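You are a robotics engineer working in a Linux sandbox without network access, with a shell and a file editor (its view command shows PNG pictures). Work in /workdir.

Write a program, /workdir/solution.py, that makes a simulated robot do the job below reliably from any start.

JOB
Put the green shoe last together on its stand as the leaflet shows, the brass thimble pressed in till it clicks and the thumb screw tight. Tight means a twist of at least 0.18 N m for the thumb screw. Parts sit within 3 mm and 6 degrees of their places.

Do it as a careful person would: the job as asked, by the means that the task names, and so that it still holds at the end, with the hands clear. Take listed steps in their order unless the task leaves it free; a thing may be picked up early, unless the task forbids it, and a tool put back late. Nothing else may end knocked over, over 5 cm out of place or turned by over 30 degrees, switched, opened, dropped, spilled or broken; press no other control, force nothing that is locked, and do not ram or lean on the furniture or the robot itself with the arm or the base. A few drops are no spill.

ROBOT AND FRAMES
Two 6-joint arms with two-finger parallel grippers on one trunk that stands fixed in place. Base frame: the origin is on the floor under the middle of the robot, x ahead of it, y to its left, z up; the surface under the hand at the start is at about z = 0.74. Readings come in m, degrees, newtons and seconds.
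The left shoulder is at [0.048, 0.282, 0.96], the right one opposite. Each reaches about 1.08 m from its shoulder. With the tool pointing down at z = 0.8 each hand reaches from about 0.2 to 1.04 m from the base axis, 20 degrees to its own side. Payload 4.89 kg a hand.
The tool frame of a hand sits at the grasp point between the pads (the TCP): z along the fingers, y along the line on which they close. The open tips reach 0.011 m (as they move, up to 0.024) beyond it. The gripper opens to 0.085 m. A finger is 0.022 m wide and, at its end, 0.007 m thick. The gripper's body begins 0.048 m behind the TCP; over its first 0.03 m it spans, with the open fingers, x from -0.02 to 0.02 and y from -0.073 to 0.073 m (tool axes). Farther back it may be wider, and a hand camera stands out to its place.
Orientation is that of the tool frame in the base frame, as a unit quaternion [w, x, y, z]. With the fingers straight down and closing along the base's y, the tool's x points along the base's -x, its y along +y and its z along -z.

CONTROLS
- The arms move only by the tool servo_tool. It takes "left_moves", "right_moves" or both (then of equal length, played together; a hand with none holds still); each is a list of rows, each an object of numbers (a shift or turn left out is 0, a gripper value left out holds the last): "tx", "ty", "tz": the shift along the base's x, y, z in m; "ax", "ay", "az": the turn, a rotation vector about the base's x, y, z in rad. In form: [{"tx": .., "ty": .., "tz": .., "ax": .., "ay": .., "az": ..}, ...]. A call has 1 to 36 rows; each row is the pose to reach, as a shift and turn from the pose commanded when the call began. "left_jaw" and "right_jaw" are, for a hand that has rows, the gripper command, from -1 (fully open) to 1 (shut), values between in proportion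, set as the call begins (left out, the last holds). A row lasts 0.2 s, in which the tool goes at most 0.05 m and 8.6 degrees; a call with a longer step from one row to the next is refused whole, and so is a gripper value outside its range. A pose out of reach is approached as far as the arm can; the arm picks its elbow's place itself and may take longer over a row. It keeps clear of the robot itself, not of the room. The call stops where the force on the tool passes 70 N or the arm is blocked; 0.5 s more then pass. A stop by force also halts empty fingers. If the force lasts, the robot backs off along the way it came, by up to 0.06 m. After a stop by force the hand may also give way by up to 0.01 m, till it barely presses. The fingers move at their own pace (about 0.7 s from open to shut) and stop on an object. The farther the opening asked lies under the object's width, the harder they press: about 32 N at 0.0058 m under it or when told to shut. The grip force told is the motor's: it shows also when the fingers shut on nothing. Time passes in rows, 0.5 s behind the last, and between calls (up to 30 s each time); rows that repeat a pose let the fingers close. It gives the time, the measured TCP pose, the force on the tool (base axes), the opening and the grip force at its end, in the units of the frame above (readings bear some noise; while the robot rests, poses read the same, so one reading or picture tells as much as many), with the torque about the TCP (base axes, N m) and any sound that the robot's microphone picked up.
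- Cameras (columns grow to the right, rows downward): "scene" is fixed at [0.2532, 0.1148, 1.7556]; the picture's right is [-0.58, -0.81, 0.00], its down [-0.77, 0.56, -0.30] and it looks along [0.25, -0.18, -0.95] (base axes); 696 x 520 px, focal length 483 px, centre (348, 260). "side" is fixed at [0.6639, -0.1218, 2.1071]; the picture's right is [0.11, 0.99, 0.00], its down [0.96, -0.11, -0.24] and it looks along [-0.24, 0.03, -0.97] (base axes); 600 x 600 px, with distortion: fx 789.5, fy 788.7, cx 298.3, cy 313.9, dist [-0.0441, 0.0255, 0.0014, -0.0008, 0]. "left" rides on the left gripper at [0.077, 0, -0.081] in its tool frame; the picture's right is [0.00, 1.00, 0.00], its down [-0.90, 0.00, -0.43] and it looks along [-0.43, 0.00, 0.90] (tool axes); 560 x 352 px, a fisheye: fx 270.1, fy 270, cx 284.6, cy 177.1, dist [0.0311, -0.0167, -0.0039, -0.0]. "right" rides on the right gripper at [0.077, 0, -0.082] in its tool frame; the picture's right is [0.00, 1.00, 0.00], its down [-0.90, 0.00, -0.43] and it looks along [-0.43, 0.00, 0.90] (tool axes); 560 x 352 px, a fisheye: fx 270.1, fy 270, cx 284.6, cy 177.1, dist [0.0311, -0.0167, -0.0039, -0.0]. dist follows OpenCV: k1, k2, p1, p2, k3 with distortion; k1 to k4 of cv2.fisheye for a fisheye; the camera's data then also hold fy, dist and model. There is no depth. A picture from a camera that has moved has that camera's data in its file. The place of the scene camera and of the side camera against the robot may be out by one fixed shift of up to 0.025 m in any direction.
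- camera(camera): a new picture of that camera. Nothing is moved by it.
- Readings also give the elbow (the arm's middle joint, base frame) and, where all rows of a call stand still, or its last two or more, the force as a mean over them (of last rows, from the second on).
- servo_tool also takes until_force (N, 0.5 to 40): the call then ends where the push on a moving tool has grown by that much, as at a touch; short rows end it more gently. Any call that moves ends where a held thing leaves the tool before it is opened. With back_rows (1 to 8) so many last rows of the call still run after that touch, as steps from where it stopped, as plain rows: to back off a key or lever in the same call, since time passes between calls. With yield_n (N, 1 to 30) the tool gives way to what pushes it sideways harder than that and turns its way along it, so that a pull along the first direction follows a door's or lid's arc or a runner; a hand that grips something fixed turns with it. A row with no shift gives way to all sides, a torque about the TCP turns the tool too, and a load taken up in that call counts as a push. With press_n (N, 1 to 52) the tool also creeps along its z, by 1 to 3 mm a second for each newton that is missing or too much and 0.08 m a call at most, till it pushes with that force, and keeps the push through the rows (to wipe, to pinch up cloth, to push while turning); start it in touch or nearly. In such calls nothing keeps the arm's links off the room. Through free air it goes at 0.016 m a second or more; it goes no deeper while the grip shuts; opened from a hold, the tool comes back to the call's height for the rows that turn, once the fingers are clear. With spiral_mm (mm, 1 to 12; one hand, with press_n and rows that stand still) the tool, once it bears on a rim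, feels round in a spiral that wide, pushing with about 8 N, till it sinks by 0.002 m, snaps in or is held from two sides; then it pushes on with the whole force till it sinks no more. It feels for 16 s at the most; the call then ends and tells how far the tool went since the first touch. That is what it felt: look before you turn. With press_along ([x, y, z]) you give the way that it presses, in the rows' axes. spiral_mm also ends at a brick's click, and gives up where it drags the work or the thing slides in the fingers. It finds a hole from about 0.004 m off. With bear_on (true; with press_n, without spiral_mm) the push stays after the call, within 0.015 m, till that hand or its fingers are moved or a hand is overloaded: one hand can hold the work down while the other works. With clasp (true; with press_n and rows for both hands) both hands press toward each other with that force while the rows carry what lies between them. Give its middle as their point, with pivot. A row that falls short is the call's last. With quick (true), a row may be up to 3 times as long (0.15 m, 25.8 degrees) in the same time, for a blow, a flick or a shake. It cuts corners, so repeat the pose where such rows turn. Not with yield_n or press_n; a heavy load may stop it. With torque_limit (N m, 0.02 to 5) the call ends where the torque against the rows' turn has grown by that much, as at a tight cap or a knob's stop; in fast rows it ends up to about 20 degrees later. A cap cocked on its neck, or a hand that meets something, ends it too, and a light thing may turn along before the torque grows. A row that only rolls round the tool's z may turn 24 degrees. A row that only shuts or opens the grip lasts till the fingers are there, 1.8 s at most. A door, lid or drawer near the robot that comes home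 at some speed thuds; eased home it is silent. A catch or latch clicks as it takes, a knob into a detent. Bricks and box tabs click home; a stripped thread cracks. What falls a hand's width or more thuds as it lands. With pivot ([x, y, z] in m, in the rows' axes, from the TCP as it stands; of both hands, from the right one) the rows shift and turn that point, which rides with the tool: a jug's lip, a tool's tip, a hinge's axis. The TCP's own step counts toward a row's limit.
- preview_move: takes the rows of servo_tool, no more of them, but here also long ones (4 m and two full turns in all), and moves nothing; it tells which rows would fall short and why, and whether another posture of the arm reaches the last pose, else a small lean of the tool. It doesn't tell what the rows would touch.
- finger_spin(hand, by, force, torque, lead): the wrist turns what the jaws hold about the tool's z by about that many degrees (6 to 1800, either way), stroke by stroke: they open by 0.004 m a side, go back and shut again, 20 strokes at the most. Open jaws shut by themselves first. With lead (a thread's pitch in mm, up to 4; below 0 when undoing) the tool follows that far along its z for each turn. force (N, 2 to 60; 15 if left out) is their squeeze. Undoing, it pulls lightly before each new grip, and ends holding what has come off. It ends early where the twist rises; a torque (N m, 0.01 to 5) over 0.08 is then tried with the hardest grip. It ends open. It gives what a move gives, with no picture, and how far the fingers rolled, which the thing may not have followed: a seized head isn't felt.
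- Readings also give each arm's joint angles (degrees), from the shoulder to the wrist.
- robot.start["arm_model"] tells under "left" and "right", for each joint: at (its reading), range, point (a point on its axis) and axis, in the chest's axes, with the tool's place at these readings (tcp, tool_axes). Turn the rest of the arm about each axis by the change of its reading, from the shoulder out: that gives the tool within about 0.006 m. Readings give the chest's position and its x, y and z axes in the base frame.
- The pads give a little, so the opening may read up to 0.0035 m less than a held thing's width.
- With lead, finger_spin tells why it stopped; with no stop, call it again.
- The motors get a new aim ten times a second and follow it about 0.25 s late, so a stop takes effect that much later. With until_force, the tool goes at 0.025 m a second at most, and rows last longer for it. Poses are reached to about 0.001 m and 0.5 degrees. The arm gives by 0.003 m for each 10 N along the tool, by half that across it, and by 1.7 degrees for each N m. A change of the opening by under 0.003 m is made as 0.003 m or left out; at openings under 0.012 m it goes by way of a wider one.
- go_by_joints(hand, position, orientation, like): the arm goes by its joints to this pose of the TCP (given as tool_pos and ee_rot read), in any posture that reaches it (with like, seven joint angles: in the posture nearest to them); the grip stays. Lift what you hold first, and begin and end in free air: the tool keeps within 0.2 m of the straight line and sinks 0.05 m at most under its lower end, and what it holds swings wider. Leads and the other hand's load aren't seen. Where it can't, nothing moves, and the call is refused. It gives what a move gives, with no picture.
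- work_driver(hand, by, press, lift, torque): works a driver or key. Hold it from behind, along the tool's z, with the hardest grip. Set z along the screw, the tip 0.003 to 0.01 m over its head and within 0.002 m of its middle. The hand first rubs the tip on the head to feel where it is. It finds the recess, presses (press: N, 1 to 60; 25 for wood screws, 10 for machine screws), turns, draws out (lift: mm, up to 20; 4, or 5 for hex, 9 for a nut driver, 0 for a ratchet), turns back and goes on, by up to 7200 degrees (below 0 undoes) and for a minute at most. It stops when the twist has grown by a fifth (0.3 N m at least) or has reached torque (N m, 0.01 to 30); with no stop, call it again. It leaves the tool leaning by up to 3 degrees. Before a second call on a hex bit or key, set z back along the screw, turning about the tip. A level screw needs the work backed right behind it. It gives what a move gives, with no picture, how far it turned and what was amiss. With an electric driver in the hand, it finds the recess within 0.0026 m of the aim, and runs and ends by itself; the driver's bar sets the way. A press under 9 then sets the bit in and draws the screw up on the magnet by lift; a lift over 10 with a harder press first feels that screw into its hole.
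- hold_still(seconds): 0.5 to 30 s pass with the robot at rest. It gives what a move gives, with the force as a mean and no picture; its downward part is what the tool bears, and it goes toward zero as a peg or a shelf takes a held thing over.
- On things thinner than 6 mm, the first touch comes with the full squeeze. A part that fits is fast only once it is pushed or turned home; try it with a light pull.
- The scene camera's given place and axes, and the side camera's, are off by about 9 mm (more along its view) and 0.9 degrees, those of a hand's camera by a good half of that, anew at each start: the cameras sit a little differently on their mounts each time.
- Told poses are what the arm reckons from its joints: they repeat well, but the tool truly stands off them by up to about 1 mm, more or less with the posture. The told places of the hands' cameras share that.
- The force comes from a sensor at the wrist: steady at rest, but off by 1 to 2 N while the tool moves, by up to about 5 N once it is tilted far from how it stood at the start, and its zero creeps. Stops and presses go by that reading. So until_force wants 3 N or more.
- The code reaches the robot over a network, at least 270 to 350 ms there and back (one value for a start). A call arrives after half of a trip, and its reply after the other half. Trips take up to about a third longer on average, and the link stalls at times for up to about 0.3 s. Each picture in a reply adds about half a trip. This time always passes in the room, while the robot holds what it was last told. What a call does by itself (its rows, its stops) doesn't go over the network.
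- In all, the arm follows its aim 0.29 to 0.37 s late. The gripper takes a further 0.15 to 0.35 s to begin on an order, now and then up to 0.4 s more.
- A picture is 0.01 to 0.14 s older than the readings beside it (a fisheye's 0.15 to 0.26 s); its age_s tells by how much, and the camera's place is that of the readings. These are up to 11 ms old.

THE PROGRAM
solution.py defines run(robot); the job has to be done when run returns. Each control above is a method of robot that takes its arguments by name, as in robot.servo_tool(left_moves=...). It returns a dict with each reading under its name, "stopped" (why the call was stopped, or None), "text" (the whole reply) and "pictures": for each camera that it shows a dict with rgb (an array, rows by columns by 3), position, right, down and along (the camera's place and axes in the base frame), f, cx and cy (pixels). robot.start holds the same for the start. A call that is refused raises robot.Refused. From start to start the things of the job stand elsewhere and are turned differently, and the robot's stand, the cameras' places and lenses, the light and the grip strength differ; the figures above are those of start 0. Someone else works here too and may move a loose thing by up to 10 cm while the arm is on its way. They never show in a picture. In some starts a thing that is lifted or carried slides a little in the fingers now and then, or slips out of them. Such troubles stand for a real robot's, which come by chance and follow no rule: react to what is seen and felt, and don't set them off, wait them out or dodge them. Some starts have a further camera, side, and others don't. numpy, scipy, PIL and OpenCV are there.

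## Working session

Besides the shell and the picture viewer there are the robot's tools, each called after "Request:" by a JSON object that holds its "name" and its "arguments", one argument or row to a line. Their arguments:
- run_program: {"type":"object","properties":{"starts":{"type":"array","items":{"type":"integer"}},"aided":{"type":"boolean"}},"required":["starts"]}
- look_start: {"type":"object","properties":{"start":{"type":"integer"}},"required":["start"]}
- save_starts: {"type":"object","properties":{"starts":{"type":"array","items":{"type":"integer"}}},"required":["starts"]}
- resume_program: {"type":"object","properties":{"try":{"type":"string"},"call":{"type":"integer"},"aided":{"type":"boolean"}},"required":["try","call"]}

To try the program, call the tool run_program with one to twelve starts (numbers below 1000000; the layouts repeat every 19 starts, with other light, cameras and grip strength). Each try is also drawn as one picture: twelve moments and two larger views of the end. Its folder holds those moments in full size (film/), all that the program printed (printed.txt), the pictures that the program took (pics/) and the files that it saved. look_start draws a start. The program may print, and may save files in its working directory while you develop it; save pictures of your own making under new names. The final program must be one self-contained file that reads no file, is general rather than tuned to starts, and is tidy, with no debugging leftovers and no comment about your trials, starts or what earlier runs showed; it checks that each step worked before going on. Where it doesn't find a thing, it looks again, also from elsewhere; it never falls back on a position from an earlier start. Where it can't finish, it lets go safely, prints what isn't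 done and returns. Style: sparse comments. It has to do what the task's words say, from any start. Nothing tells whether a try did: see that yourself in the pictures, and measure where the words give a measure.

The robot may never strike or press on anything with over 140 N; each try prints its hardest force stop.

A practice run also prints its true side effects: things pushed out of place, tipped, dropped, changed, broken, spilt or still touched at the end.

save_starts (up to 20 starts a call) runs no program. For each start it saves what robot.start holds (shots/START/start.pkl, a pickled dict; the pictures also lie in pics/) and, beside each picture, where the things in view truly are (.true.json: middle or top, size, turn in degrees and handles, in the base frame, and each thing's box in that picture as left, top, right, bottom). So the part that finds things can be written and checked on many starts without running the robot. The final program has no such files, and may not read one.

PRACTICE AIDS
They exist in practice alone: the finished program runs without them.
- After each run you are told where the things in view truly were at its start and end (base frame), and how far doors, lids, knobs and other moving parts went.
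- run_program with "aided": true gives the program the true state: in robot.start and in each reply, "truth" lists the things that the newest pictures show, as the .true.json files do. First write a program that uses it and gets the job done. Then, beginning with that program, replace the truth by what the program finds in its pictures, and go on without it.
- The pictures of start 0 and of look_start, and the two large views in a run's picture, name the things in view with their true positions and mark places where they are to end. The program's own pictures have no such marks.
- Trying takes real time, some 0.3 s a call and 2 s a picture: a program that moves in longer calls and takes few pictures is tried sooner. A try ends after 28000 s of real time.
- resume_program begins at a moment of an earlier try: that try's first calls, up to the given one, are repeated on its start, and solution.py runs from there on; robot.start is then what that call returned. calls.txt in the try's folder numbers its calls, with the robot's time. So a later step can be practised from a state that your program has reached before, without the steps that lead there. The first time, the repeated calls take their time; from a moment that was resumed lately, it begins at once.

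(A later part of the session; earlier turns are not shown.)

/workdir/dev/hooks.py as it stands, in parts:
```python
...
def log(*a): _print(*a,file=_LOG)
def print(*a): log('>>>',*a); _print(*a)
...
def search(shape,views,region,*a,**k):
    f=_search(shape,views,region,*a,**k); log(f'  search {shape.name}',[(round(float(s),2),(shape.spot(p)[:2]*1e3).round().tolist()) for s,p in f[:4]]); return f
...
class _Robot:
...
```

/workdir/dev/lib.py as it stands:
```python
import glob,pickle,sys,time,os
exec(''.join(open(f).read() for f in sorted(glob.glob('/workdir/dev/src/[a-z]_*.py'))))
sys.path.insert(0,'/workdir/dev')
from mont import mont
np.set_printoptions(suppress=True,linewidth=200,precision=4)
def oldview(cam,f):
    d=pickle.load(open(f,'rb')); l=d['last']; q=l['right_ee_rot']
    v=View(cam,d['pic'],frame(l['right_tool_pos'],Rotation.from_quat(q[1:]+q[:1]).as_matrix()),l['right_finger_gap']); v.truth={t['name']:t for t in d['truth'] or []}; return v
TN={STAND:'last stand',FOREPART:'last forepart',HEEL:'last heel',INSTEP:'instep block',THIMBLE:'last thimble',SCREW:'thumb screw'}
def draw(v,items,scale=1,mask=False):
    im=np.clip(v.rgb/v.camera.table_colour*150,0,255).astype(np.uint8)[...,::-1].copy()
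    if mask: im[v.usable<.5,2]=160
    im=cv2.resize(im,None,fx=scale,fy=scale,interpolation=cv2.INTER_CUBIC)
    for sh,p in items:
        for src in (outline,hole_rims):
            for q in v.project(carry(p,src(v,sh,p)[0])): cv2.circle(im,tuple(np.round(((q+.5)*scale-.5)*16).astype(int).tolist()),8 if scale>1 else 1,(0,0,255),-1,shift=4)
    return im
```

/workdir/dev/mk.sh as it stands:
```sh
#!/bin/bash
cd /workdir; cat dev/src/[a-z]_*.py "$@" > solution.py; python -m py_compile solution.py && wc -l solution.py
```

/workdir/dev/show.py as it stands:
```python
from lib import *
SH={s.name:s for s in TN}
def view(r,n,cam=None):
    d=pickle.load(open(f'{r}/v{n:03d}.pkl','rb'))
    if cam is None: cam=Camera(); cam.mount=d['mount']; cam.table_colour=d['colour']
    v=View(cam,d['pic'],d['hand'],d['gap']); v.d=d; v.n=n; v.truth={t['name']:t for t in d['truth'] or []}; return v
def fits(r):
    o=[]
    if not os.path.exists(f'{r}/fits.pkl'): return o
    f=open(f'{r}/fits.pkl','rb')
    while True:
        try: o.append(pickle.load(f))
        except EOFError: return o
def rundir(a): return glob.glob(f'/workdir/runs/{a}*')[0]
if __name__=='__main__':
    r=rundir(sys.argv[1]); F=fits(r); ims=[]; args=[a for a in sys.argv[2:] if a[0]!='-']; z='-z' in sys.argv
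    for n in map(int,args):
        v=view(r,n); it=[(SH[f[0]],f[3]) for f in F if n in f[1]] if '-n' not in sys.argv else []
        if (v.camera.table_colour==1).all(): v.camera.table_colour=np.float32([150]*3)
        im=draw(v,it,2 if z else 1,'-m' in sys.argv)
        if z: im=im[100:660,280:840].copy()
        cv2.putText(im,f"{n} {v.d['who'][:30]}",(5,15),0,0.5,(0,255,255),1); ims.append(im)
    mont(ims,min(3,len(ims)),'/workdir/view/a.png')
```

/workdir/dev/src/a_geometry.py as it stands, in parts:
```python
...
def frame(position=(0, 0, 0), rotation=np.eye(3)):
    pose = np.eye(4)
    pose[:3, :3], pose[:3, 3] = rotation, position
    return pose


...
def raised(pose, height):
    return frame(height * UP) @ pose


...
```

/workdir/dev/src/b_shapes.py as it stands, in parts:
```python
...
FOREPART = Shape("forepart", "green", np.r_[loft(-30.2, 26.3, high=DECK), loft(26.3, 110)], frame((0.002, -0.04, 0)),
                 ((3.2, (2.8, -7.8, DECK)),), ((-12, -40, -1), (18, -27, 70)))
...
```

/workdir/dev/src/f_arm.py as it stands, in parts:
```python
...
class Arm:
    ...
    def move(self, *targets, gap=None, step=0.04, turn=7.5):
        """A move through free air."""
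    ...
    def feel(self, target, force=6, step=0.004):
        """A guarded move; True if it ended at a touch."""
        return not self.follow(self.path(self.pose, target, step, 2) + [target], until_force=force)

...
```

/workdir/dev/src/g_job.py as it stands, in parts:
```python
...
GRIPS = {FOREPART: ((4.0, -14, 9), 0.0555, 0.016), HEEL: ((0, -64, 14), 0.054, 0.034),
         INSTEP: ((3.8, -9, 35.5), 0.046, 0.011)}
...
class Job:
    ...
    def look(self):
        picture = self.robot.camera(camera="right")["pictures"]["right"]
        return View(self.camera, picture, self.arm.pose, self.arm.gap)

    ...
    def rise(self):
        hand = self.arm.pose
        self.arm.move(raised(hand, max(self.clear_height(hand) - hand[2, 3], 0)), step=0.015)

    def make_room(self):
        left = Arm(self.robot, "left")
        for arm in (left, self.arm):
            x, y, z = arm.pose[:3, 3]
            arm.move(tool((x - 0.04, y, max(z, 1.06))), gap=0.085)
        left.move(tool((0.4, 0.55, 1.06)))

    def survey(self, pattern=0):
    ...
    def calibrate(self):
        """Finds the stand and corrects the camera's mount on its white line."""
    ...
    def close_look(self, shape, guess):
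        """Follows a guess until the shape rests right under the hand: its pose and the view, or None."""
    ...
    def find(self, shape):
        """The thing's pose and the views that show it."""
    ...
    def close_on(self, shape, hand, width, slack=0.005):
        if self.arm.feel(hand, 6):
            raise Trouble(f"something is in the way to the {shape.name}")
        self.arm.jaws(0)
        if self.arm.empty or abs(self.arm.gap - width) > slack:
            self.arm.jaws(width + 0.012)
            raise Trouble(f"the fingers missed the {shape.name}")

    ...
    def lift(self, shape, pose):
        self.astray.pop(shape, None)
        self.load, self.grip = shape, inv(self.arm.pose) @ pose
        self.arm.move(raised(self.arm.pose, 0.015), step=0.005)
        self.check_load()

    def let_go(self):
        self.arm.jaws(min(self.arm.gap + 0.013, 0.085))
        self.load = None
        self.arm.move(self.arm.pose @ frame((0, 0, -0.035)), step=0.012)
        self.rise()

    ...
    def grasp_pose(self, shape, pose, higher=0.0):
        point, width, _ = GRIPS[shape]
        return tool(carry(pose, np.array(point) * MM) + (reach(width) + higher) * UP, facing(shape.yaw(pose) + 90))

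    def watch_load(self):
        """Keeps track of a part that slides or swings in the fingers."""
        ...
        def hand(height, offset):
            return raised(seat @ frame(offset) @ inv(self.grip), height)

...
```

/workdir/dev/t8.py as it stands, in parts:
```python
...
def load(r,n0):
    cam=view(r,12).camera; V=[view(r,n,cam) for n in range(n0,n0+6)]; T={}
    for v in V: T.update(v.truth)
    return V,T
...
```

```bash
cd /workdir; for s in 1 3 4; do echo == $s; grep -v "^  look [0-9]* watch_load<[a-z_]* $" runs/015_start$s/log.txt | uniq | cut -c1-210 | awk '!/reach its aim/ || c++<2' | awk '!/fit .* watch_load/ || (k++%3==0)' | head -60; done; tail -5 runs/015_start4/calls.txt | cut -c1-600
```

```text
== 1
  search stand [(0.87, [473.0, -94.0]), (0.26, [182.0, 95.0]), (0.2, [674.0, 35.0]), (0.18, [413.0, 290.0])]
  line share=0.30 at [455.5 -66.8 785.1] yaw -3.6 mount [0. 0. 0. 0. 0. 0.]
  line share=0.98 at [477.3 -94.3 752.4] yaw 179.9 mount [0. 0. 0. 0. 0. 0.]
  line share=0.99 at [475.1 -90.  758.8] yaw -179.9 mount [ 2.5  0.6 -6.7 -0.   0.4 -0. ]
  line share=0.96 at [475.1 -90.1 758.8] yaw -180.0 mount [ 3.   0.6 -6.9 -0.   0.3  0. ]
  search forepart [(0.93, [384.0, -363.0]), (0.54, [278.0, 135.0]), (0.27, [498.0, 99.0]), (0.26, [721.0, -232.0])]
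  look 12 close_look<find_resting 
  locate forepart sure=0.94 at [ 313.  -405.8  740.1] yaw 52.0 moved 83
  look 13 close_look<find_resting 
  locate forepart sure=0.92 at [ 312.9 -406.   740.6] yaw 52.0 moved 0
  lies_handy -> 1.0
  73s close_on<take_part [] ok=True off=[0.  0.  0.1] z=0.7694 F=[0.4, -0.1, 0.8] gap=0.0552 
  look 14 take_part<fetch 
  fit forepart take_part<fetch share=0.95 change=[ 0.1  0.3  0.1  0.  -0.  -0.1] 
  look 15 watch_load<take_part true in hand [54.1 -5.7 33.7] tilt 32 yaw-hand 90
  fit forepart watch_load<take_part share=0.08 change=[ 0.1  0.  -2.7 -0.1 -0.  -0.1] 
  look 16 watch_load<fit_part true in hand [50.4 -5.8 41.4] tilt 10 yaw-hand 90
  fit forepart watch_load<fit_part share=0.93 change=[ -0.5   0.7  -8.7 -10.4  -0.6   0.4] 
  look 17 watch_load<fit_part true in hand [50.2 -6.3 41.2] tilt 0 yaw-hand 90
  look 18 watch_load<lower_home true in hand [50.  -6.4 41.6] tilt 1 yaw-hand 90
  fit forepart watch_load<lower_home share=0.87 change=[-0.  -0.2  0.7 -0.4  0.1  0. ] 
  height_over -> 0.0092
  101s lower_home<fit_part [9] ok=False off=[ 0.4  0.1 13.9] z=0.7812 F=[-0.1, -2.2, 0.1] gap=0.0549 
  look 19 watch_load<lower_home true in hand [50.1 -5.8 41.6] tilt 1 yaw-hand 89
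  fit forepart watch_load<lower_home share=0.85 change=[-0.  -0.1 -0.   0.  -0.1 -0.1] 
  height_over -> 0.006
  look 20 watch_load<lower_home true in hand [50.1 -6.1 41. ] tilt 1 yaw-hand 90
  look 21 watch_load<lower_home true in hand [50.1 -6.2 41.8] tilt 1 yaw-hand 90
  fit forepart watch_load<lower_home share=0.89 change=[ 0.4 -0.2  0.2 -0.2  0.5 -0.3] 
  height_over -> 0.0093
  114s lower_home<fit_part [9] ok=False off=[ 0.3  0.1 14.7] z=0.7811 F=[0.0, -2.3, -1.3] gap=0.0549 
  look 22 watch_load<lower_home true in hand [50.3 -6.1 41.6] tilt 1 yaw-hand 90
  fit forepart watch_load<lower_home share=0.88 change=[ 0.1  0.5 -0.3  0.1  0.3  0. ] 
  height_over -> 0.0068
  look 23 watch_load<lower_home true in hand [50.  -5.7 42. ] tilt 1 yaw-hand 90
  fit forepart watch_load<lower_home share=0.91 change=[-0.6 -0.4 -0.3 -0.2 -0.6  0.2] 
  look 24 watch_load<lower_home true in hand [49.6 -5.7 41.7] tilt 1 yaw-hand 90
  height_over -> 0.0091
  127s lower_home<fit_part [9] ok=False off=[ 0.5 -0.2 14.1] z=0.7807 F=[0.3, -1.4, -3.0] gap=0.0549 
  look 25 watch_load<lower_home true in hand [50.  -5.3 40.9] tilt 1 yaw-hand 90
  height_over -> 0.0063
  look 26 watch_load<lower_home true in hand [47.  -6.  45.6] tilt 4 yaw-hand 90
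  fit forepart watch_load<lower_home share=0.88 change=[-0.3  0.3 -5.5 -4.9 -0.3  0.2] 
>>> Trouble: the forepart didn't go home
  search heel [(0.88, [291.0, 105.0]), (0.58, [441.0, -318.0]), (0.57, [453.0, -264.0]), (0.51, [507.0, 111.0])]
  search instep block [(0.9, [499.0, 123.0]), (0.63, [288.0, 100.0]), (0.52, [445.0, -339.0]), (0.49, [455.0, -250.0])]
  stray_points forepart near [ 450. -302.  740.] [[450.0, -302.0, 750.0], [594.0, -286.0, 798.0], [682.0, -294.0, 822.0]]
  stray_points forepart near [ 450. -302.  750.] [[450.0, -302.0, 750.0]]
  locate_stray forepart sure=0.92 middle [ 450.6 -299.6  762.2] z-axis [ 0.02 -0.01  1.  ] y-axis [-0.25 -0.97 -0.  ] low 0.7400 TRUE [0.45, -0.299, 0.762] tilt 0
  look 38 close_look<find_astray 
  locate forepart sure=0.88 at [ 450.4 -299.4  741. ] yaw 165.4 moved 0
  lies_handy -> 1.0
  210s close_on<take_part [] ok=True off=[0.  0.  0.1] z=0.7695 F=[-1.0, 0.1, 1.5] gap=0.0557 
  look 39 take_part<fetch 
  fit forepart take_part<fetch share=0.92 change=[ 0.1  0.6 -0.   0.   0.  -0.1] 
  look 40 watch_load<take_part true in hand [53.5 -6.  31.1] tilt 29 yaw-hand 91
  fit forepart watch_load<take_part share=0.21 change=[ -4.5  -2.1 -10.  -13.9   0.6   3.5] 
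  look 41 watch_load<fit_part true in hand [49.5 -6.1 40.2] tilt 13 yaw-hand 90
  fit forepart watch_load<fit_part share=0.92 change=[  0.4  -0.2 -11.  -12.7  -0.3   0. ] 
  look 42 watch_load<fit_part true in hand [49.5 -5.3 39.8] tilt 0 yaw-hand 90
== 3
  search stand [(0.89, [557.0, -139.0]), (0.29, [248.0, 83.0]), (0.22, [254.0, -628.0]), (0.15, [587.0, 260.0])]
  line share=0.18 at [ 571.2 -128.5  753. ] yaw 1.8 mount [0. 0. 0. 0. 0. 0.]
  line share=0.98 at [ 559.8 -128.6  754.4] yaw -179.4 mount [0. 0. 0. 0. 0. 0.]
  line share=0.99 at [ 563.8 -120.   758.7] yaw -178.7 mount [ 6.5  6.1 -2.3  0.2  0.6 -0.3]
  line share=0.94 at [ 563.8 -120.1  758.8] yaw -178.8 mount [ 6.6  6.4 -2.4  0.2  0.5 -0.2]
  search forepart [(0.91, [630.0, -390.0]), (0.53, [425.0, -16.0]), (0.27, [690.0, 91.0]), (0.23, [764.0, -41.0])]
  look 12 close_look<find_resting 
  locate forepart sure=0.86 at [ 564.7 -336.2  740.3] yaw 63.1 moved 85
  look 13 close_look<find_resting 
  locate forepart sure=0.91 at [ 564.1 -336.1  740.7] yaw 63.1 moved 1
  lies_handy -> 1.0
  70s close_on<take_part [] ok=True off=[0.  0.2 0.3] z=0.7689 F=[0.6, 0.4, -0.2] gap=0.0552 
  look 14 take_part<fetch 
  fit forepart take_part<fetch share=0.89 change=[-0.1 -0.3  0.1  0.  -0.  -0.1] 
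  look 15 watch_load<take_part true in hand [54.3 -5.8 27. ] tilt 24 yaw-hand 90
  fit forepart watch_load<take_part share=0.09 change=[ 0.1 -1.5  6.9  9.3  0.2 -0. ] 
  look 16 watch_load<fit_part true in hand [49.6 -5.9 44.3] tilt 23 yaw-hand 90
  fit forepart watch_load<fit_part share=0.15 change=[-2.2 -1.   5.9  9.   0.5  1.8] 
  85s fit_part<work [] ok=False off=[0.5 0.9 0.3] z=0.8157 F=[1.6, 0.8, 0.2] gap=0.0428 stopped in row 6 (right hand): the held thing left the tool; the commanded pose is now the measured one stopped in row 6 (
>>> Trouble: the hand was stopped: stopped in row 6 (right hand): the held thing left the tool; the commanded pose is now the measured one
  96s put_down<free_hand [4] ok=False off=[0.5 0.1 1.1] z=0.7652 F=[1.0, 1.1, 0.1] gap=0.0 
>>> Trouble: the forepart slipped out of the fingers
  search heel [(0.9, [432.0, -12.0]), (0.59, [579.0, -183.0]), (0.47, [672.0, 84.0]), (0.25, [792.0, -303.0])]
  search instep block [(0.88, [666.0, 89.0]), (0.51, [441.0, -2.0]), (0.38, [570.0, -208.0]), (0.36, [807.0, -288.0])]
  stray_points forepart near [ 468. -280.  765.] [[561.0, -196.0, 766.0], [709.0, -72.0, 838.0]]
  stray_points forepart near [ 561. -196.  766.] [[565.0, -192.0, 766.0]]
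  locate_stray forepart sure=0.86 middle [ 568.2 -161.6  780.6] z-axis [0.02 0.   1.  ] y-axis [-0.01 -1.    0.  ] low 0.7585 TRUE [0.568, -0.162, 0.78] tilt 0
  fit stand inspect<fit_part share=0.96 change=[-0.4  0.6 -3.2 -0.1 -0.  -0. ] on stand=[-0.4  0.6 -3.2 -0.1 -0.  -0. ]
  fit forepart inspect<fit_part share=0.83 change=[-0.2 -0.   0.2  0.2  0.1  0.1] on stand=[-1.1  1.1  0.7  0.3 -1.  -1.6]
  search heel [(0.9, [432.0, -12.0]), (0.59, [579.0, -183.0]), (0.47, [672.0, 84.0]), (0.25, [792.0, -303.0])]
  look 30 close_look<find_resting 
  locate heel sure=0.84 at [433.8  -9.9 740.5] yaw -32.0 moved 3
  lies_handy -> 1.0
  182s close_on<take_part [] ok=True off=[0.  0.2 0.1] z=0.7743 F=[0.3, 0.5, 0.5] gap=0.0544 
  look 31 take_part<fetch 
  fit heel take_part<fetch share=0.79 change=[ 0.2 -0.2  0.1 -0.2  0.  -0.1] 
  look 32 watch_load<take_part true in hand [ 0.8 -1.3  4.2] tilt 0 yaw-hand -90
  fit heel watch_load<take_part share=0.96 change=[-0.1 -0.2  0.7 -0.3 -0.1  0.4] 
  look 33 watch_load<fit_part true in hand [0.  0.9 8.9] tilt 3 yaw-hand -87
  look 34 watch_load<fit_part true in hand [0.1 0.6 8.6] tilt 1 yaw-hand -88
  fit heel watch_load<fit_part share=0.74 change=[ 0.3 -0.4  0.8  0.4  0.1  0.5] 
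  204s lower_home<fit_part [4] ok=False off=[0.6 0.3 2.3] z=0.8252 F=[-0.4, 0.8, -1.6] gap=0.0532 
  look 35 watch_load<lower_home true in hand [1.3 1.  8.1] tilt 8 yaw-hand -88
  fit heel watch_load<lower_home share=0.73 change=[-0.2 -1.5 -1.1  6.8 -0.3 -0.2] 
  height_over -> 0.0338
  look 36 watch_load<lower_home true in hand [1.1 0.8 8.7] tilt 8 yaw-hand -88
  fit heel watch_load<lower_home share=0.78 change=[-0.1  0.3 -0.6  0.3  0.1 -0.2] 
  213s lower_home<fit_part [4] ok=False off=[-0.5  0.4  5.9] z=0.8280 F=[0.3, 0.3, -1.7] gap=0.0532 
  look 37 watch_load<lower_home true in hand [1.7 1.3 7.1] tilt 3 yaw-hand -88
  fit heel watch_load<lower_home share=0.78 change=[-0.1 -0.5 -0.1  2.2 -0.3 -0.1] 
  height_over -> 0.0338
  look 38 watch_load<lower_home true in hand [1.5 0.9 7.9] tilt 3 yaw-hand -88
  fit heel watch_load<lower_home share=0.76 change=[ 0.5  0.  -0.1  0.1  0.2  0.9] 
  221s lower_home<fit_part [4] ok=False off=[0.4 0.1 6.4] z=0.8278 F=[-0.2, 0.3, -1.3] gap=0.0532 
  look 39 watch_load<lower_home true in hand [2.7 0.9 7.1] tilt 2 yaw-hand -88
  height_over -> 0.0338
  look 40 watch_load<lower_home true in hand [1.9 0.8 7.6] tilt 2 yaw-hand -88
  fit heel watch_load<lower_home share=0.82 change=[ 0.2 -0.1 -0.3  0.   0.1  0. ] 
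>>> Trouble: the heel didn't go home
  233s put_down<free_hand [4] ok=False off=[ 0.3  0.2 19.5] z=0.7949 F=[0.4, 0.9, -0.2] gap=0.0472 
== 4
  search stand [(0.93, [500.0, -31.0]), (0.29, [209.0, 86.0]), (0.23, [206.0, -241.0]), (0.22, [761.0, -115.0])]
  line share=0.38 at [476.8  -4.8 799.4] yaw -2.8 mount [0. 0. 0. 0. 0. 0.]
  line share=0.98 at [501.7 -36.6 765.2] yaw 178.9 mount [0. 0. 0. 0. 0. 0.]
  line share=0.99 at [501.1 -40.3 758.8] yaw 178.9 mount [-1.6 -4.8  5.6 -0.4 -0.5 -0.1]
  line share=0.97 at [501.1 -40.3 758.8] yaw 178.9 mount [-1.1 -4.8  5.6 -0.4 -0.6 -0.2]
  search forepart [(0.93, [465.0, -363.0]), (0.52, [374.0, 106.0]), (0.31, [594.0, 204.0]), (0.22, [721.0, 79.0])]
  look 12 close_look<find_resting 
  locate forepart sure=0.93 at [ 466.6 -362.9  740.5] yaw 99.2 moved 1
  lies_handy -> 1.0
  67s close_on<take_part [] ok=True off=[0.1 0.  0.2] z=0.7692 F=[-0.3, 0.1, 0.5] gap=0.0552 
  look 13 take_part<fetch 
  fit forepart take_part<fetch share=0.85 change=[-0.2 -0.1  0.3 -0.1 -0.1 -0. ] 
  72s take_part<fetch [] ok=False off=[-0.1  0.3  0.3] z=0.8240 F=[-0.7, 0.1, -0.1] gap=0.0445 stopped in row 5 (right hand): the held thing left the tool; the commanded pose is now the measured one stopped in 
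>>> Trouble: the hand was stopped: stopped in row 5 (right hand): the held thing left the tool; the commanded pose is now the measured one
>>> Trouble: the forepart slipped out of the fingers
  search heel [(0.9, [381.0, 96.0]), (0.61, [498.0, -357.0]), (0.6, [444.0, -360.0]), (0.52, [594.0, 180.0])]
  search instep block [(0.9, [601.0, 179.0]), (0.57, [386.0, 115.0]), (0.51, [513.0, -359.0]), (0.48, [431.0, -369.0])]
  stray_points forepart near [ 326. -282.  766.] [[430.0, -358.0, 750.0]]
  128s travel<look_around [] ok=True off=[ 2.4  2.8 18.7] z=0.8863 F=[0.6, 0.2, 1.5] gap=0.0848 right hand out of reach, approached as far as the arm can: row 10 (row 10: the arm would meet the robot's body; sh
  130s travel<look_around [] ok=True off=[ 2.4  2.8 18.6] z=0.8862 F=[0.4, 0.3, 1.4] gap=0.0848 right hand out of reach, approached as far as the arm can: row 1 (row 1: the arm would meet the robot's body; shor
>>> Trouble: the hand can't reach its aim
  search heel [(0.89, [381.0, 96.0]), (0.62, [444.0, -357.0]), (0.58, [498.0, -354.0]), (0.5, [600.0, 177.0])]
  search instep block [(0.92, [601.0, 177.0]), (0.52, [429.0, -367.0]), (0.52, [516.0, -359.0]), (0.51, [383.0, 91.0])]
  stray_points forepart near [ 326. -282.  766.] [[430.0, -358.0, 750.0]]
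  167s travel<look_around [] ok=True off=[ 3.2  4.7 18. ] z=0.8856 F=[0.5, 0.6, 1.2] gap=0.0848 right hand out of reach, approached as far as the arm can: row 11 (row 11: the arm would meet the robot's body; sh
  168s travel<look_around [] ok=True off=[ 3.3  4.7 17.9] z=0.8855 F=[0.5, 0.6, 1.1] gap=0.0848 right hand out of reach, approached as far as the arm can: row 1 (row 1: the arm would meet the robot's body; shor
>>> Trouble: the hand can't reach its aim
  search heel [(0.9, [381.0, 96.0]), (0.61, [498.0, -357.0]), (0.59, [444.0, -357.0]), (0.52, [603.0, 183.0])]
  search instep block [(0.91, [601.0, 179.0]), (0.57, [386.0, 115.0]), (0.51, [513.0, -359.0]), (0.49, [431.0, -369.0])]
  stray_points forepart near [ 326. -282.  766.] [[430.0, -358.0, 750.0]]
  203s travel<look_around [] ok=True off=[ 2.7  4.9 18.4] z=0.8860 F=[-0.1, 0.5, 1.3] gap=0.0848 right hand out of reach, approached as far as the arm can: row 10 (row 10: the arm would meet the robot's body; s
  204s travel<look_around [] ok=True off=[ 2.8  4.9 18.5] z=0.8861 F=[-0.1, 0.7, 1.3] gap=0.0848 right hand out of reach, approached as far as the arm can: row 1 (row 1: the arm would meet the robot's body; sho
  search heel [(0.89, [381.0, 96.0]), (0.62, [444.0, -357.0]), (0.58, [498.0, -354.0]), (0.51, [600.0, 177.0])]
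  search instep block [(0.92, [601.0, 177.0]), (0.52, [429.0, -367.0]), (0.52, [516.0, -359.0]), (0.51, [383.0, 89.0])]
  stray_points forepart near [ 326. -282.  766.] [[430.0, -354.0, 758.0]]
  242s travel<look_around [] ok=True off=[2.7 4.7 9.7] z=0.8853 F=[0.1, 0.5, 1.0] gap=0.0848 right hand out of reach, approached as far as the arm can: row 10 (row 10: the arm would meet the robot's body; short
  243s travel<look_around [] ok=True off=[2.8 4.6 9.7] z=0.8853 F=[0.3, 0.2, 1.0] gap=0.0848 right hand out of reach, approached as far as the arm can: row 1 (row 1: the arm would meet the robot's body; short b
  search heel [(0.9, [381.0, 96.0]), (0.61, [498.0, -357.0]), (0.59, [444.0, -357.0]), (0.52, [594.0, 180.0])]
  search instep block [(0.91, [601.0, 179.0]), (0.57, [386.0, 117.0]), (0.51, [513.0, -359.0]), (0.49, [431.0, -369.0])]
  stray_points forepart near [ 326. -282.  766.] [[430.0, -358.0, 750.0]]
  278s travel<look_around [] ok=True off=[ 2.8  4.3 17.8] z=0.8854 F=[0.5, 0.0, 1.0] gap=0.0848 right hand out of reach, approached as far as the arm can: row 11 (row 11: the arm would meet the robot's body; sh
  279s travel<look_around [] ok=True off=[ 2.9  4.3 17.8] z=0.8854 F=[0.0, 0.1, 1.0] gap=0.0848 right hand out of reach, approached as far as the arm can: row 1 (row 1: the arm would meet the robot's body; shor
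  search heel [(0.89, [381.0, 96.0]), (0.62, [444.0, -357.0]), (0.58, [498.0, -354.0]), (0.51, [603.0, 177.0])]
  search instep block [(0.92, [601.0, 177.0]), (0.53, [429.0, -367.0]), (0.52, [516.0, -359.0]), (0.5, [383.0, 89.0])]
  stray_points forepart near [ 326. -282.  766.] [[430.0, -358.0, 750.0]]
  316s travel<look_around [] ok=True off=[ 2.7  4.6 17.8] z=0.8854 F=[0.3, 0.2, 0.3] gap=0.0848 right hand out of reach, approached as far as the arm can: row 10 (row 10: the arm would meet the robot's body; sh
  317s travel<look_around [] ok=True off=[ 2.9  4.3 17.7] z=0.8853 F=[0.0, -0.1, 0.4] gap=0.0848 right hand out of reach, approached as far as the arm can: row 1 (row 1: the arm would meet the robot's body; sho
  search heel [(0.89, [381.0, 96.0]), (0.61, [498.0, -357.0]), (0.59, [444.0, -357.0]), (0.52, [600.0, 180.0])]
  search instep block [(0.91, [599.0, 177.0]), (0.57, [386.0, 115.0]), (0.51, [513.0, -359.0]), (0.49, [431.0, -369.0])]
  stray_points forepart near [ 326. -282.  766.] [[430.0, -358.0, 750.0]]
  352s travel<look_around [] ok=True off=[ 3.   4.7 17.7] z=0.8853 F=[0.0, -0.3, 0.8] gap=0.0848 right hand out of reach, approached as far as the arm can: row 10 (row 10: the arm would meet the robot's body; s
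  353s travel<look_around [] ok=True off=[ 3.   4.7 17.7] z=0.8853 F=[0.3, 0.1, 1.0] gap=0.0848 right hand out of reach, approached as far as the arm can: row 1 (row 1: the arm would meet the robot's body; shor
  search heel [(0.89, [381.0, 96.0]), (0.61, [444.0, -357.0]), (0.58, [498.0, -354.0]), (0.51, [600.0, 177.0])]
  search instep block [(0.92, [601.0, 177.0]), (0.52, [429.0, -367.0]), (0.52, [516.0, -359.0]), (0.51, [383.0, 89.0])]
  stray_points forepart near [ 326. -282.  766.] [[430.0, -358.0, 750.0]]
  390s travel<look_around [] ok=True off=[ 3.5  5.1 18.3] z=0.8859 F=[-0.1, -0.5, 0.6] gap=0.0848 right hand out of reach, approached as far as the arm can: row 10 (row 10: the arm would meet the robot's body; 
  391s travel<look_around [] ok=True off=[ 3.5  5.1 18.2] z=0.8858 F=[-0.4, -0.1, 0.8] gap=0.0848 right hand out of reach, approached as far as the arm can: row 1 (row 1: the arm would meet the robot's body; sh
  search heel [(0.89, [381.0, 96.0]), (0.61, [498.0, -357.0]), (0.59, [447.0, -357.0]), (0.52, [594.0, 180.0])]
  search instep block [(0.9, [601.0, 179.0]), (0.56, [386.0, 117.0]), (0.51, [513.0, -359.0]), (0.49, [431.0, -369.0])]
  stray_points forepart near [ 326. -282.  766.] [[430.0, -358.0, 750.0]]
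306 609.9 s camera
307 613.1 s servo_tool
308 614.3 s servo_tool
309 615.8 s servo_tool
310 618.8 s servo_tool
```

```bash
cd /workdir; cat dev/r2.py; cat runs/013_start1/log.txt | cut -c1-160 | grep -v "fit fore" | head -40; python - <<'E'
import pickle
for s in range(5):
    d=pickle.load(open(f'/workdir/shots/{s}/start.pkl','rb')); print(s,[k for k in d if 'grip' in k],d['right_gripper_force'])
E
grep -h "finger_spin" -m1 runs/014_start2/calls.txt
```

```text
def run(robot):
    job=Job(_Robot(robot)); job.calibrate(); pose=None
    for pt,w in (((4,-14,12),.0555),((4,-20,12),.052),((4,-20,4),.053),((4,-14,4),.056),((4,-24,6),.052),((4,-17,6),.054)):
        try:
            GRIPS[FOREPART]=(pt,w,0.016); log('GRIP',pt)
            pose,_=job.find(FOREPART,pose); hand=job.grasp_pose(FOREPART,pose)
            job.arm.move(raised(hand, job.arm.pose[2, 3] - hand[2, 3]), gap=w + 0.018)
            job.close_on(FOREPART,hand,w); job.lift(FOREPART,pose); job.look()
            job.arm.move(raised(hand,0.09),frame((0.1,0,0))@raised(hand,0.09),raised(hand,0.09),raised(hand,0.04)); job.look()
            job.arm.feel(hand,4); job.let_go()
        except Trouble as e: log(e); job.rise()
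  search stand [(0.87, [473.0, -94.0])]
  line share=0.36 at [451.1 -65.  789.2] yaw -1.7 mount [0. 0. 0. 0. 0. 0.]
  line share=0.98 at [477.2 -94.3 752.5] yaw 180.0 mount [0. 0. 0. 0. 0. 0.]
  line share=0.99 at [475.2 -90.  759. ] yaw 179.5 mount [ 3.9  0.8 -6.7 -0.1  0.1  0.5]
GRIP (4, -14, 12)
  search forepart [(0.92, [384.0, -363.0]), (0.54, [281.0, 135.0]), (0.27, [498.0, 103.0]), (0.26, [718.0, -239.0])]
  look 12 find 
  locate forepart sure=0.87 at [ 386.7 -363.3  740.3] yaw 37.8 moved 3
  68s close_on [] ok=True off=[0.  0.  0.1] z=0.7720 F=[-0.1, -0.1, 0.8] gap=0.0549 
  look 13  true in hand [54.6 -7.  18.7] tilt 11 yaw-hand 90
  look 14  true in hand [53.4 -6.8 30.5] tilt 24 yaw-hand 91
  78s  [4] ok=False off=[ 0.1 -0.3  1.9] z=0.7735 F=[0.6, -0.1, 0.7] gap=0.0543 
GRIP (4, -20, 12)
  look 15 find 
  locate forepart sure=0.88 at [ 386.6 -363.   740.5] yaw 37.9 moved 0
  96s close_on [] ok=True off=[0.1 0.1 0.2] z=0.7728 F=[-0.7, -0.2, 3.0] gap=0.0535 
  look 16  true in hand [61.1 -6.3 20.1] tilt 10 yaw-hand 91
  look 17  true in hand [59.8 -6.1 32.8] tilt 22 yaw-hand 91
  106s  [4] ok=False off=[ 0.1 -0.5  1.9] z=0.7743 F=[0.0, 0.0, 0.1] gap=0.0532 
GRIP (4, -20, 4)
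  look 18 find 
  locate forepart sure=0.92 at [ 386.  -362.5  740.4] yaw 38.1 moved 1
  124s close_on [] ok=True off=[0.1 0.1 0. ] z=0.7639 F=[-0.4, 0.1, 0.5] gap=0.0552 
  look 19  true in hand [62.7 -6.6 11.9] tilt 10 yaw-hand 91
  look 20  true in hand [63.  -6.5 24.3] tilt 22 yaw-hand 91
  134s  [4] ok=False off=[-0.4  0.   1. ] z=0.7651 F=[0.3, -0.1, 0.9] gap=0.0549 
GRIP (4, -14, 4)
  look 21 find 
  locate forepart sure=0.92 at [ 384.8 -361.5  740.3] yaw 38.5 moved 2
  153s close_on [] ok=True off=[0.  0.  0.1] z=0.7633 F=[-0.2, 0.2, 1.7] gap=0.0563 
  look 22  true in hand [56.4 -6.4  9.8] tilt 11 yaw-hand 91
  look 23  true in hand [58.  -6.4 21.9] tilt 24 yaw-hand 91
  164s  [4] ok=False off=[ 0.2 -0.1  1.1] z=0.7645 F=[0.0, -0.1, 0.7] gap=0.056 
GRIP (4, -24, 6)
  look 24 find 
  locate forepart sure=0.91 at [ 383.8 -361.2  740.4] yaw 39.1 moved 1
  182s close_on [] ok=True off=[ 0.2 -0.1  0.1] z=0.7667 F=[0.1, -0.3, 0.4] gap=0.054 
  look 25  true in hand [65.6 -6.  14.3] tilt 10 yaw-hand 91
  look 26  true in hand [65.7 -5.9 27.3] tilt 21 yaw-hand 90
  192s  [4] ok=False off=[ 0.  -0.2  1.4] z=0.7678 F=[0.3, 0.8, 0.5] gap=0.0535 
0 ['left_gripper_force', 'right_gripper_force'] 0.1
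1 ['left_gripper_force', 'right_gripper_force'] 0.0
2 ['left_gripper_force', 'right_gripper_force'] 0.2
3 ['left_gripper_force', 'right_gripper_force'] 0.1
4 ['left_gripper_force', 'right_gripper_force'] 0.1
225 572.6 s finger_spin
```

```bash
cd /workdir/dev; python show.py 015_start1 14 15 16 17 19 26
```

```text
(no output)
```

View /workdir/view/a.png

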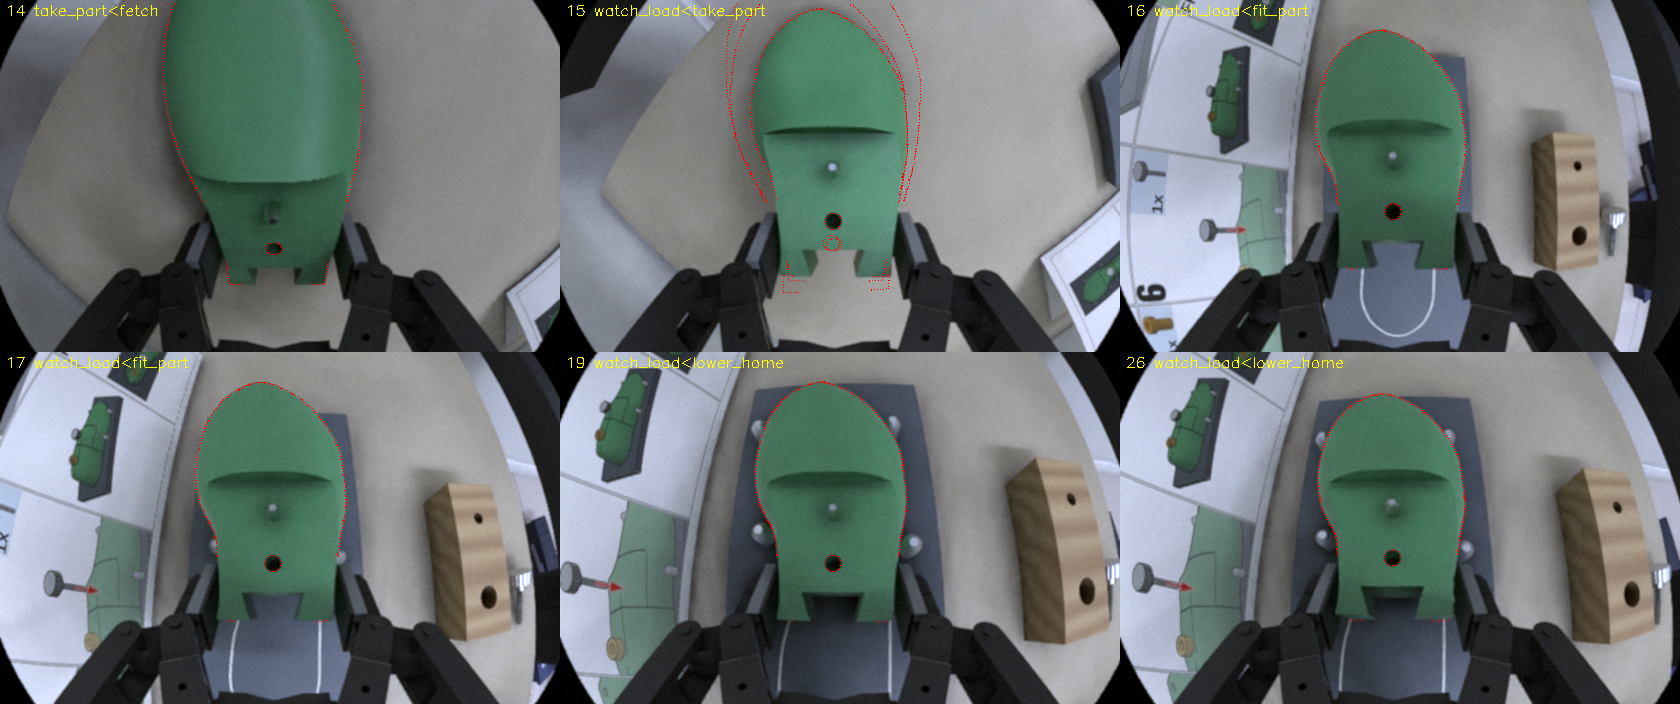

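```bash
cd /workdir/dev; python show.py 015_start3 28 29 34 35 37 39 -z
cat > r2.py <<'E'
def run(robot):
    job=Job(_Robot(robot)); job.make_room(); job.survey(); job.calibrate(); pose,_=job.find(FOREPART)
    for pt,w in (((-1,29,5),.081),((-1,29,10),.080),((-0.5,24,5),.080),((-1.5,34,5),.082)):
        try:
            GRIPS[FOREPART]=(pt,w,0.016); log('GRIP',pt)
            pose,_=job.close_look(FOREPART,pose); hand=job.grasp_pose(FOREPART,pose)
            job.arm.move(raised(hand, job.arm.pose[2, 3] - hand[2, 3]), gap=0.085)
            job.close_on(FOREPART,hand,w); job.lift(FOREPART,pose); job.look()
            job.arm.move(raised(hand,0.07),frame((0.1,0,0))@raised(hand,0.07),raised(hand,0.07),raised(hand,0.03)); job.watch_load()
            job.arm.feel(hand,4); job.let_go()
        except Trouble as e: log(e); job.load=None; job.rise()
E
./mk.sh dev/hooks.py dev/r2.py
cat > lg.sh <<'E'
#!/bin/bash
# compact log: lg.sh RUN [pattern]
python - "$@" <<'P'
import sys,re,glob
r=glob.glob(f'/workdir/runs/{sys.argv[1]}')+glob.glob(f'/workdir/runs/{sys.argv[1]}*'); L=open(r[0]+'/log.txt').read().split('\n')
pat=sys.argv[2] if len(sys.argv)>2 else '.'; lo=int(sys.argv[3]) if len(sys.argv)>3 else 0; hi=int(sys.argv[4]) if len(sys.argv)>4 else 9999
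out=[]; k=0; last=-1
while k<len(L):
    l=L[k]
    m=re.match(r'  look (\d+)',l)
    if m: last=int(m[1])
    if re.match(r'  fit .* watch_load',l):
        g=[l]
        while k+1<len(L) and re.match(r'  fit .* watch_load',L[k+1]): k+=1; g.append(L[k])
        b=max(g,key=lambda x:float(re.search(r'share=(\S+)',x)[1]))
        if out and out[-1][1].startswith('  look'): out[-1][1]+=' | '+b[b.index('share'):]
    elif re.match(r'  look \d+ \S+ $',l) and 'watch' not in l or l.startswith(('  line','  lies_handy -> 1')) : pass
    else: out.append([last,l])
    k+=1
for n,l in out:
    if re.search(pat,l) and lo<=n<=hi: print(re.sub(r'\s+',' ',l).replace('true in hand','T').replace('watch_load','w').replace('ok=True ','').replace('ok=False','STOP').replace('stopped in row','row')[:170])
P
E
chmod +x lg.sh
```

```text
1423 solution.py
```

View /workdir/view/a.png

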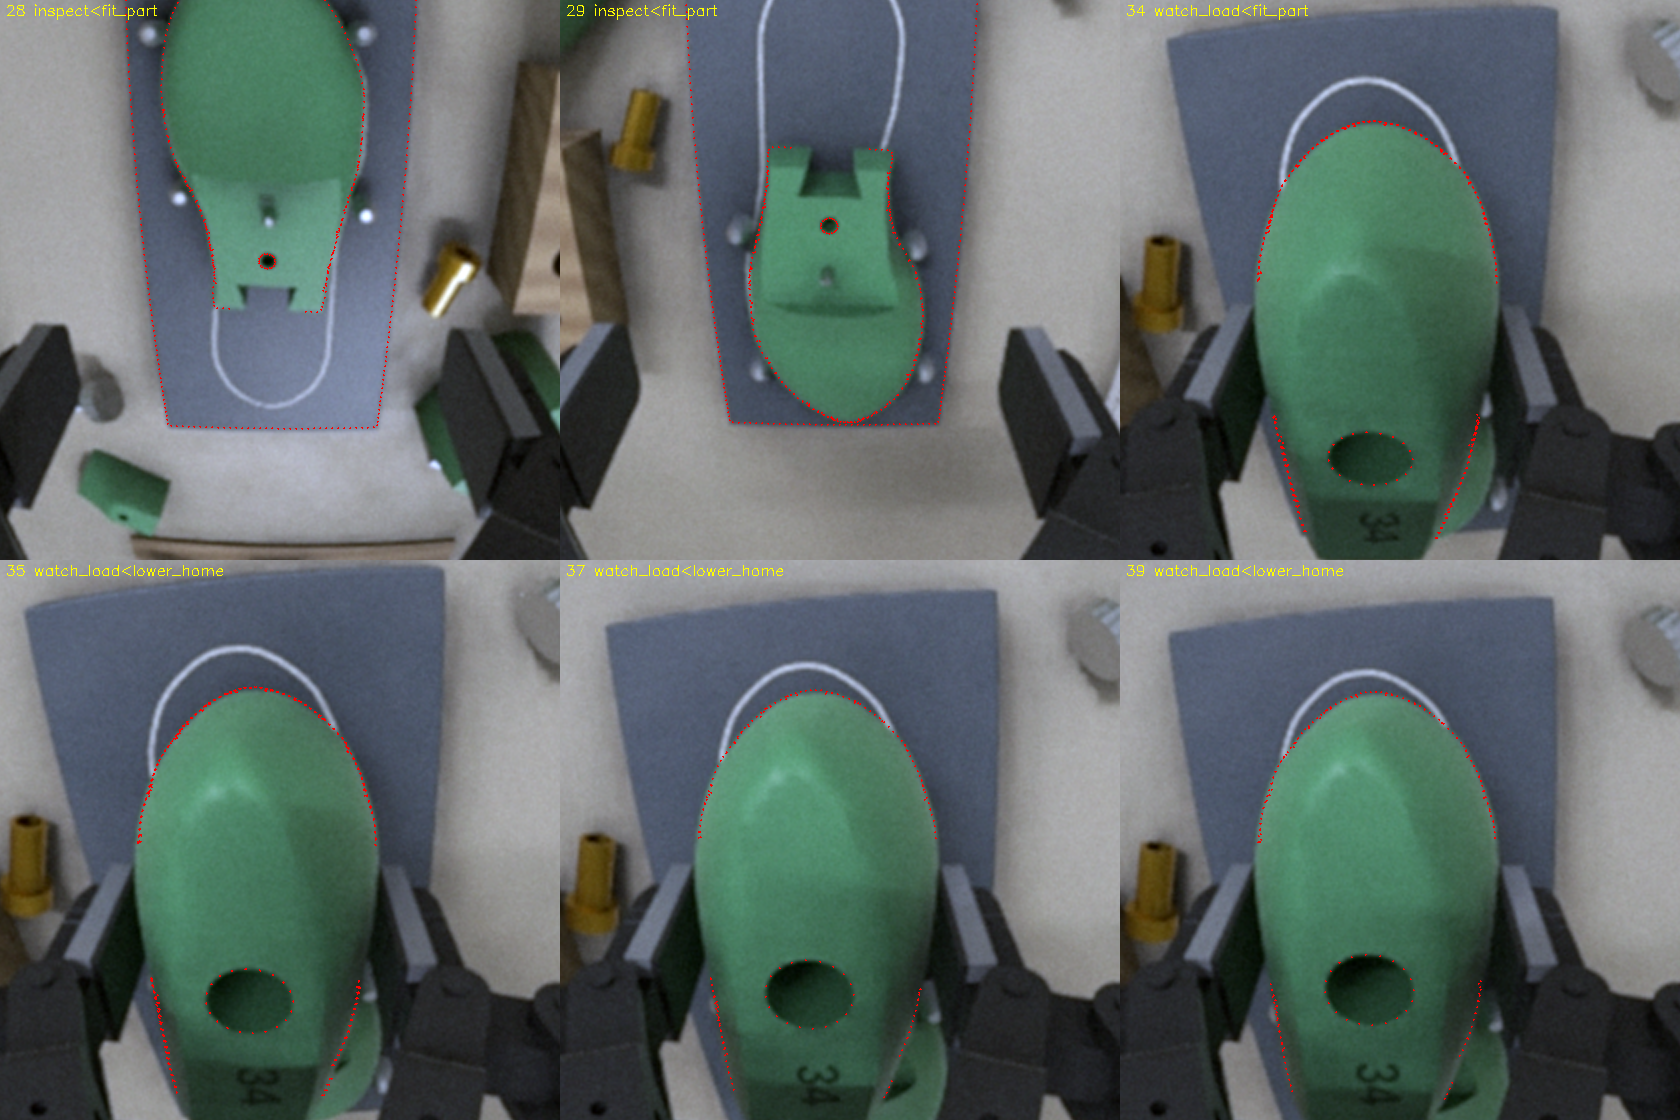

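Request:
{"name": "run_program", "arguments": {
  "starts": [1,4],
  "aided": true
}}

```text
start 1: the program ran to its end; ended at 172 s after 82 calls; force stops 0; side effects: none; picture: runs/016_start1/film.png
truly, at the start (base frame, m): last stand middle [0.475, -0.09, 0.757], turned -180.0 degrees; last forepart middle [0.386, -0.363, 0.762], turned 38.0 degrees; last heel middle [0.291, 0.109, 0.77], turned 10.0 degrees; instep block middle [0.5, 0.122, 0.753], turned -55.0 degrees; last thimble middle [0.383, 0.07, 0.749], turned -151.0 degrees; thumb screw middle [0.26, -0.055, 0.749], turned 148.0 degrees; leaflet middle [0.663, -0.12, 0.873], turned -91.0 degrees; toe cap middle [0.532, 0.28, 0.757], turned -90.0 degrees; side panel middle [0.457, 0.236, 0.757], turned -90.0 degrees; leaflet middle [0.734, 0.52, 0.873], turned -90.0 degrees; side panel middle [0.457, 0.324, 0.757], turned 90.0 degrees; overlay board middle [0.445, 0.28, 0.748], turned -90.0 degrees; eyestay middle [0.4, 0.28, 0.757], turned 0.0 degrees; parts block middle [0.33, -0.09, 0.761], turned -90.0 degrees; eyestay middle [0.35, 0.28, 0.757], turned 0.0 degrees; stitching pallet middle [0.44, 0.52, 0.752], turned -90.0 degrees
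truly, at the end (base frame, m): last stand middle [0.475, -0.09, 0.757], turned -180.0 degrees; last forepart middle [0.388, -0.364, 0.762], turned 38.0 degrees; last heel middle [0.291, 0.109, 0.77], turned 10.0 degrees; instep block middle [0.5, 0.122, 0.753], turned -55.0 degrees; last thimble middle [0.383, 0.07, 0.749], turned -151.0 degrees; thumb screw middle [0.26, -0.055, 0.749], turned 148.0 degrees; parts block middle [0.33, -0.09, 0.761], turned -90.0 degrees; stitching pallet middle [0.44, 0.52, 0.752], turned -90.0 degrees; leaflet middle [0.663, -0.12, 0.873], turned -91.0 degrees; mesh vamp middle [0.44, 0.77, 0.759], turned -90.0 degrees; side panel middle [0.457, 0.324, 0.757], turned 90.0 degrees; vamp rest middle [0.435, 0.77, 0.748], turned -90.0 degrees; leaflet middle [0.734, 0.52, 0.873], turned -90.0 degrees; eyestay middle [0.4, 0.28, 0.757], turned 0.0 degrees; eyestay middle [0.35, 0.28, 0.757], turned 0.0 degrees; overlay board middle [0.445, 0.28, 0.748], turned -90.0 degrees

start 4: the program ran to its end; ended at 171 s after 81 calls; force stops 0; side effects: none; picture: runs/016_start4/film.png
truly, at the start (base frame, m): last stand middle [0.501, -0.04, 0.757], turned 179.0 degrees; last forepart middle [0.467, -0.363, 0.762], turned 99.0 degrees; last heel middle [0.382, 0.1, 0.77], turned -13.0 degrees; instep block middle [0.598, 0.178, 0.753], turned 163.0 degrees; last thimble middle [0.629, 0.022, 0.749], turned -22.0 degrees; thumb screw middle [0.294, 0.115, 0.749], turned -146.0 degrees; side panel middle [0.507, 0.286, 0.757], turned -90.0 degrees; toe cap middle [0.582, 0.33, 0.757], turned -90.0 degrees; leaflet middle [0.784, -0.04, 0.873], turned -90.0 degrees; side panel middle [0.507, 0.374, 0.757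], turned 90.0 degrees; eyestay middle [0.45, 0.33, 0.757], turned 0.0 degrees; overlay board middle [0.495, 0.33, 0.748], turned -90.0 degrees; eyestay middle [0.4, 0.33, 0.757], turned 0.0 degrees; parts block middle [0.38, -0.04, 0.761], turned -90.0 degrees; stitching pallet middle [0.49, 0.57, 0.752], turned -90.0 degrees; leaflet middle [0.784, 0.57, 0.873], turned -90.0 degrees
truly, at the end (base frame, m): last stand middle [0.501, -0.04, 0.757], turned 179.0 degrees; last forepart middle [0.467, -0.363, 0.762], turned 99.0 degrees; last heel middle [0.382, 0.1, 0.77], turned -13.0 degrees; instep block middle [0.598, 0.178, 0.753], turned 163.0 degrees; last thimble middle [0.629, 0.022, 0.749], turned -22.0 degrees; thumb screw middle [0.294, 0.115, 0.749], turned -146.0 degrees; clamp button middle [0.33, 0.51, 0.746], turned -90.0 degrees; stitching pallet middle [0.49, 0.57, 0.752], turned -90.0 degrees; parts block middle [0.38, -0.04, 0.761], turned -90.0 degrees; side panel middle [0.507, 0.374, 0.757], turned 90.0 degrees; eyestay middle [0.4, 0.33, 0.757], turned 0.0 degrees; eyestay middle [0.45, 0.33, 0.757], turned 0.0 degrees; overlay board middle [0.495, 0.33, 0.748], turned -90.0 degrees; toe cap middle [0.582, 0.33, 0.757], turned -90.0 degrees; mesh vamp middle [0.49, 0.82, 0.759], turned -90.0 degrees; side panel middle [0.507, 0.286, 0.757], turned -90.0 degrees
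```

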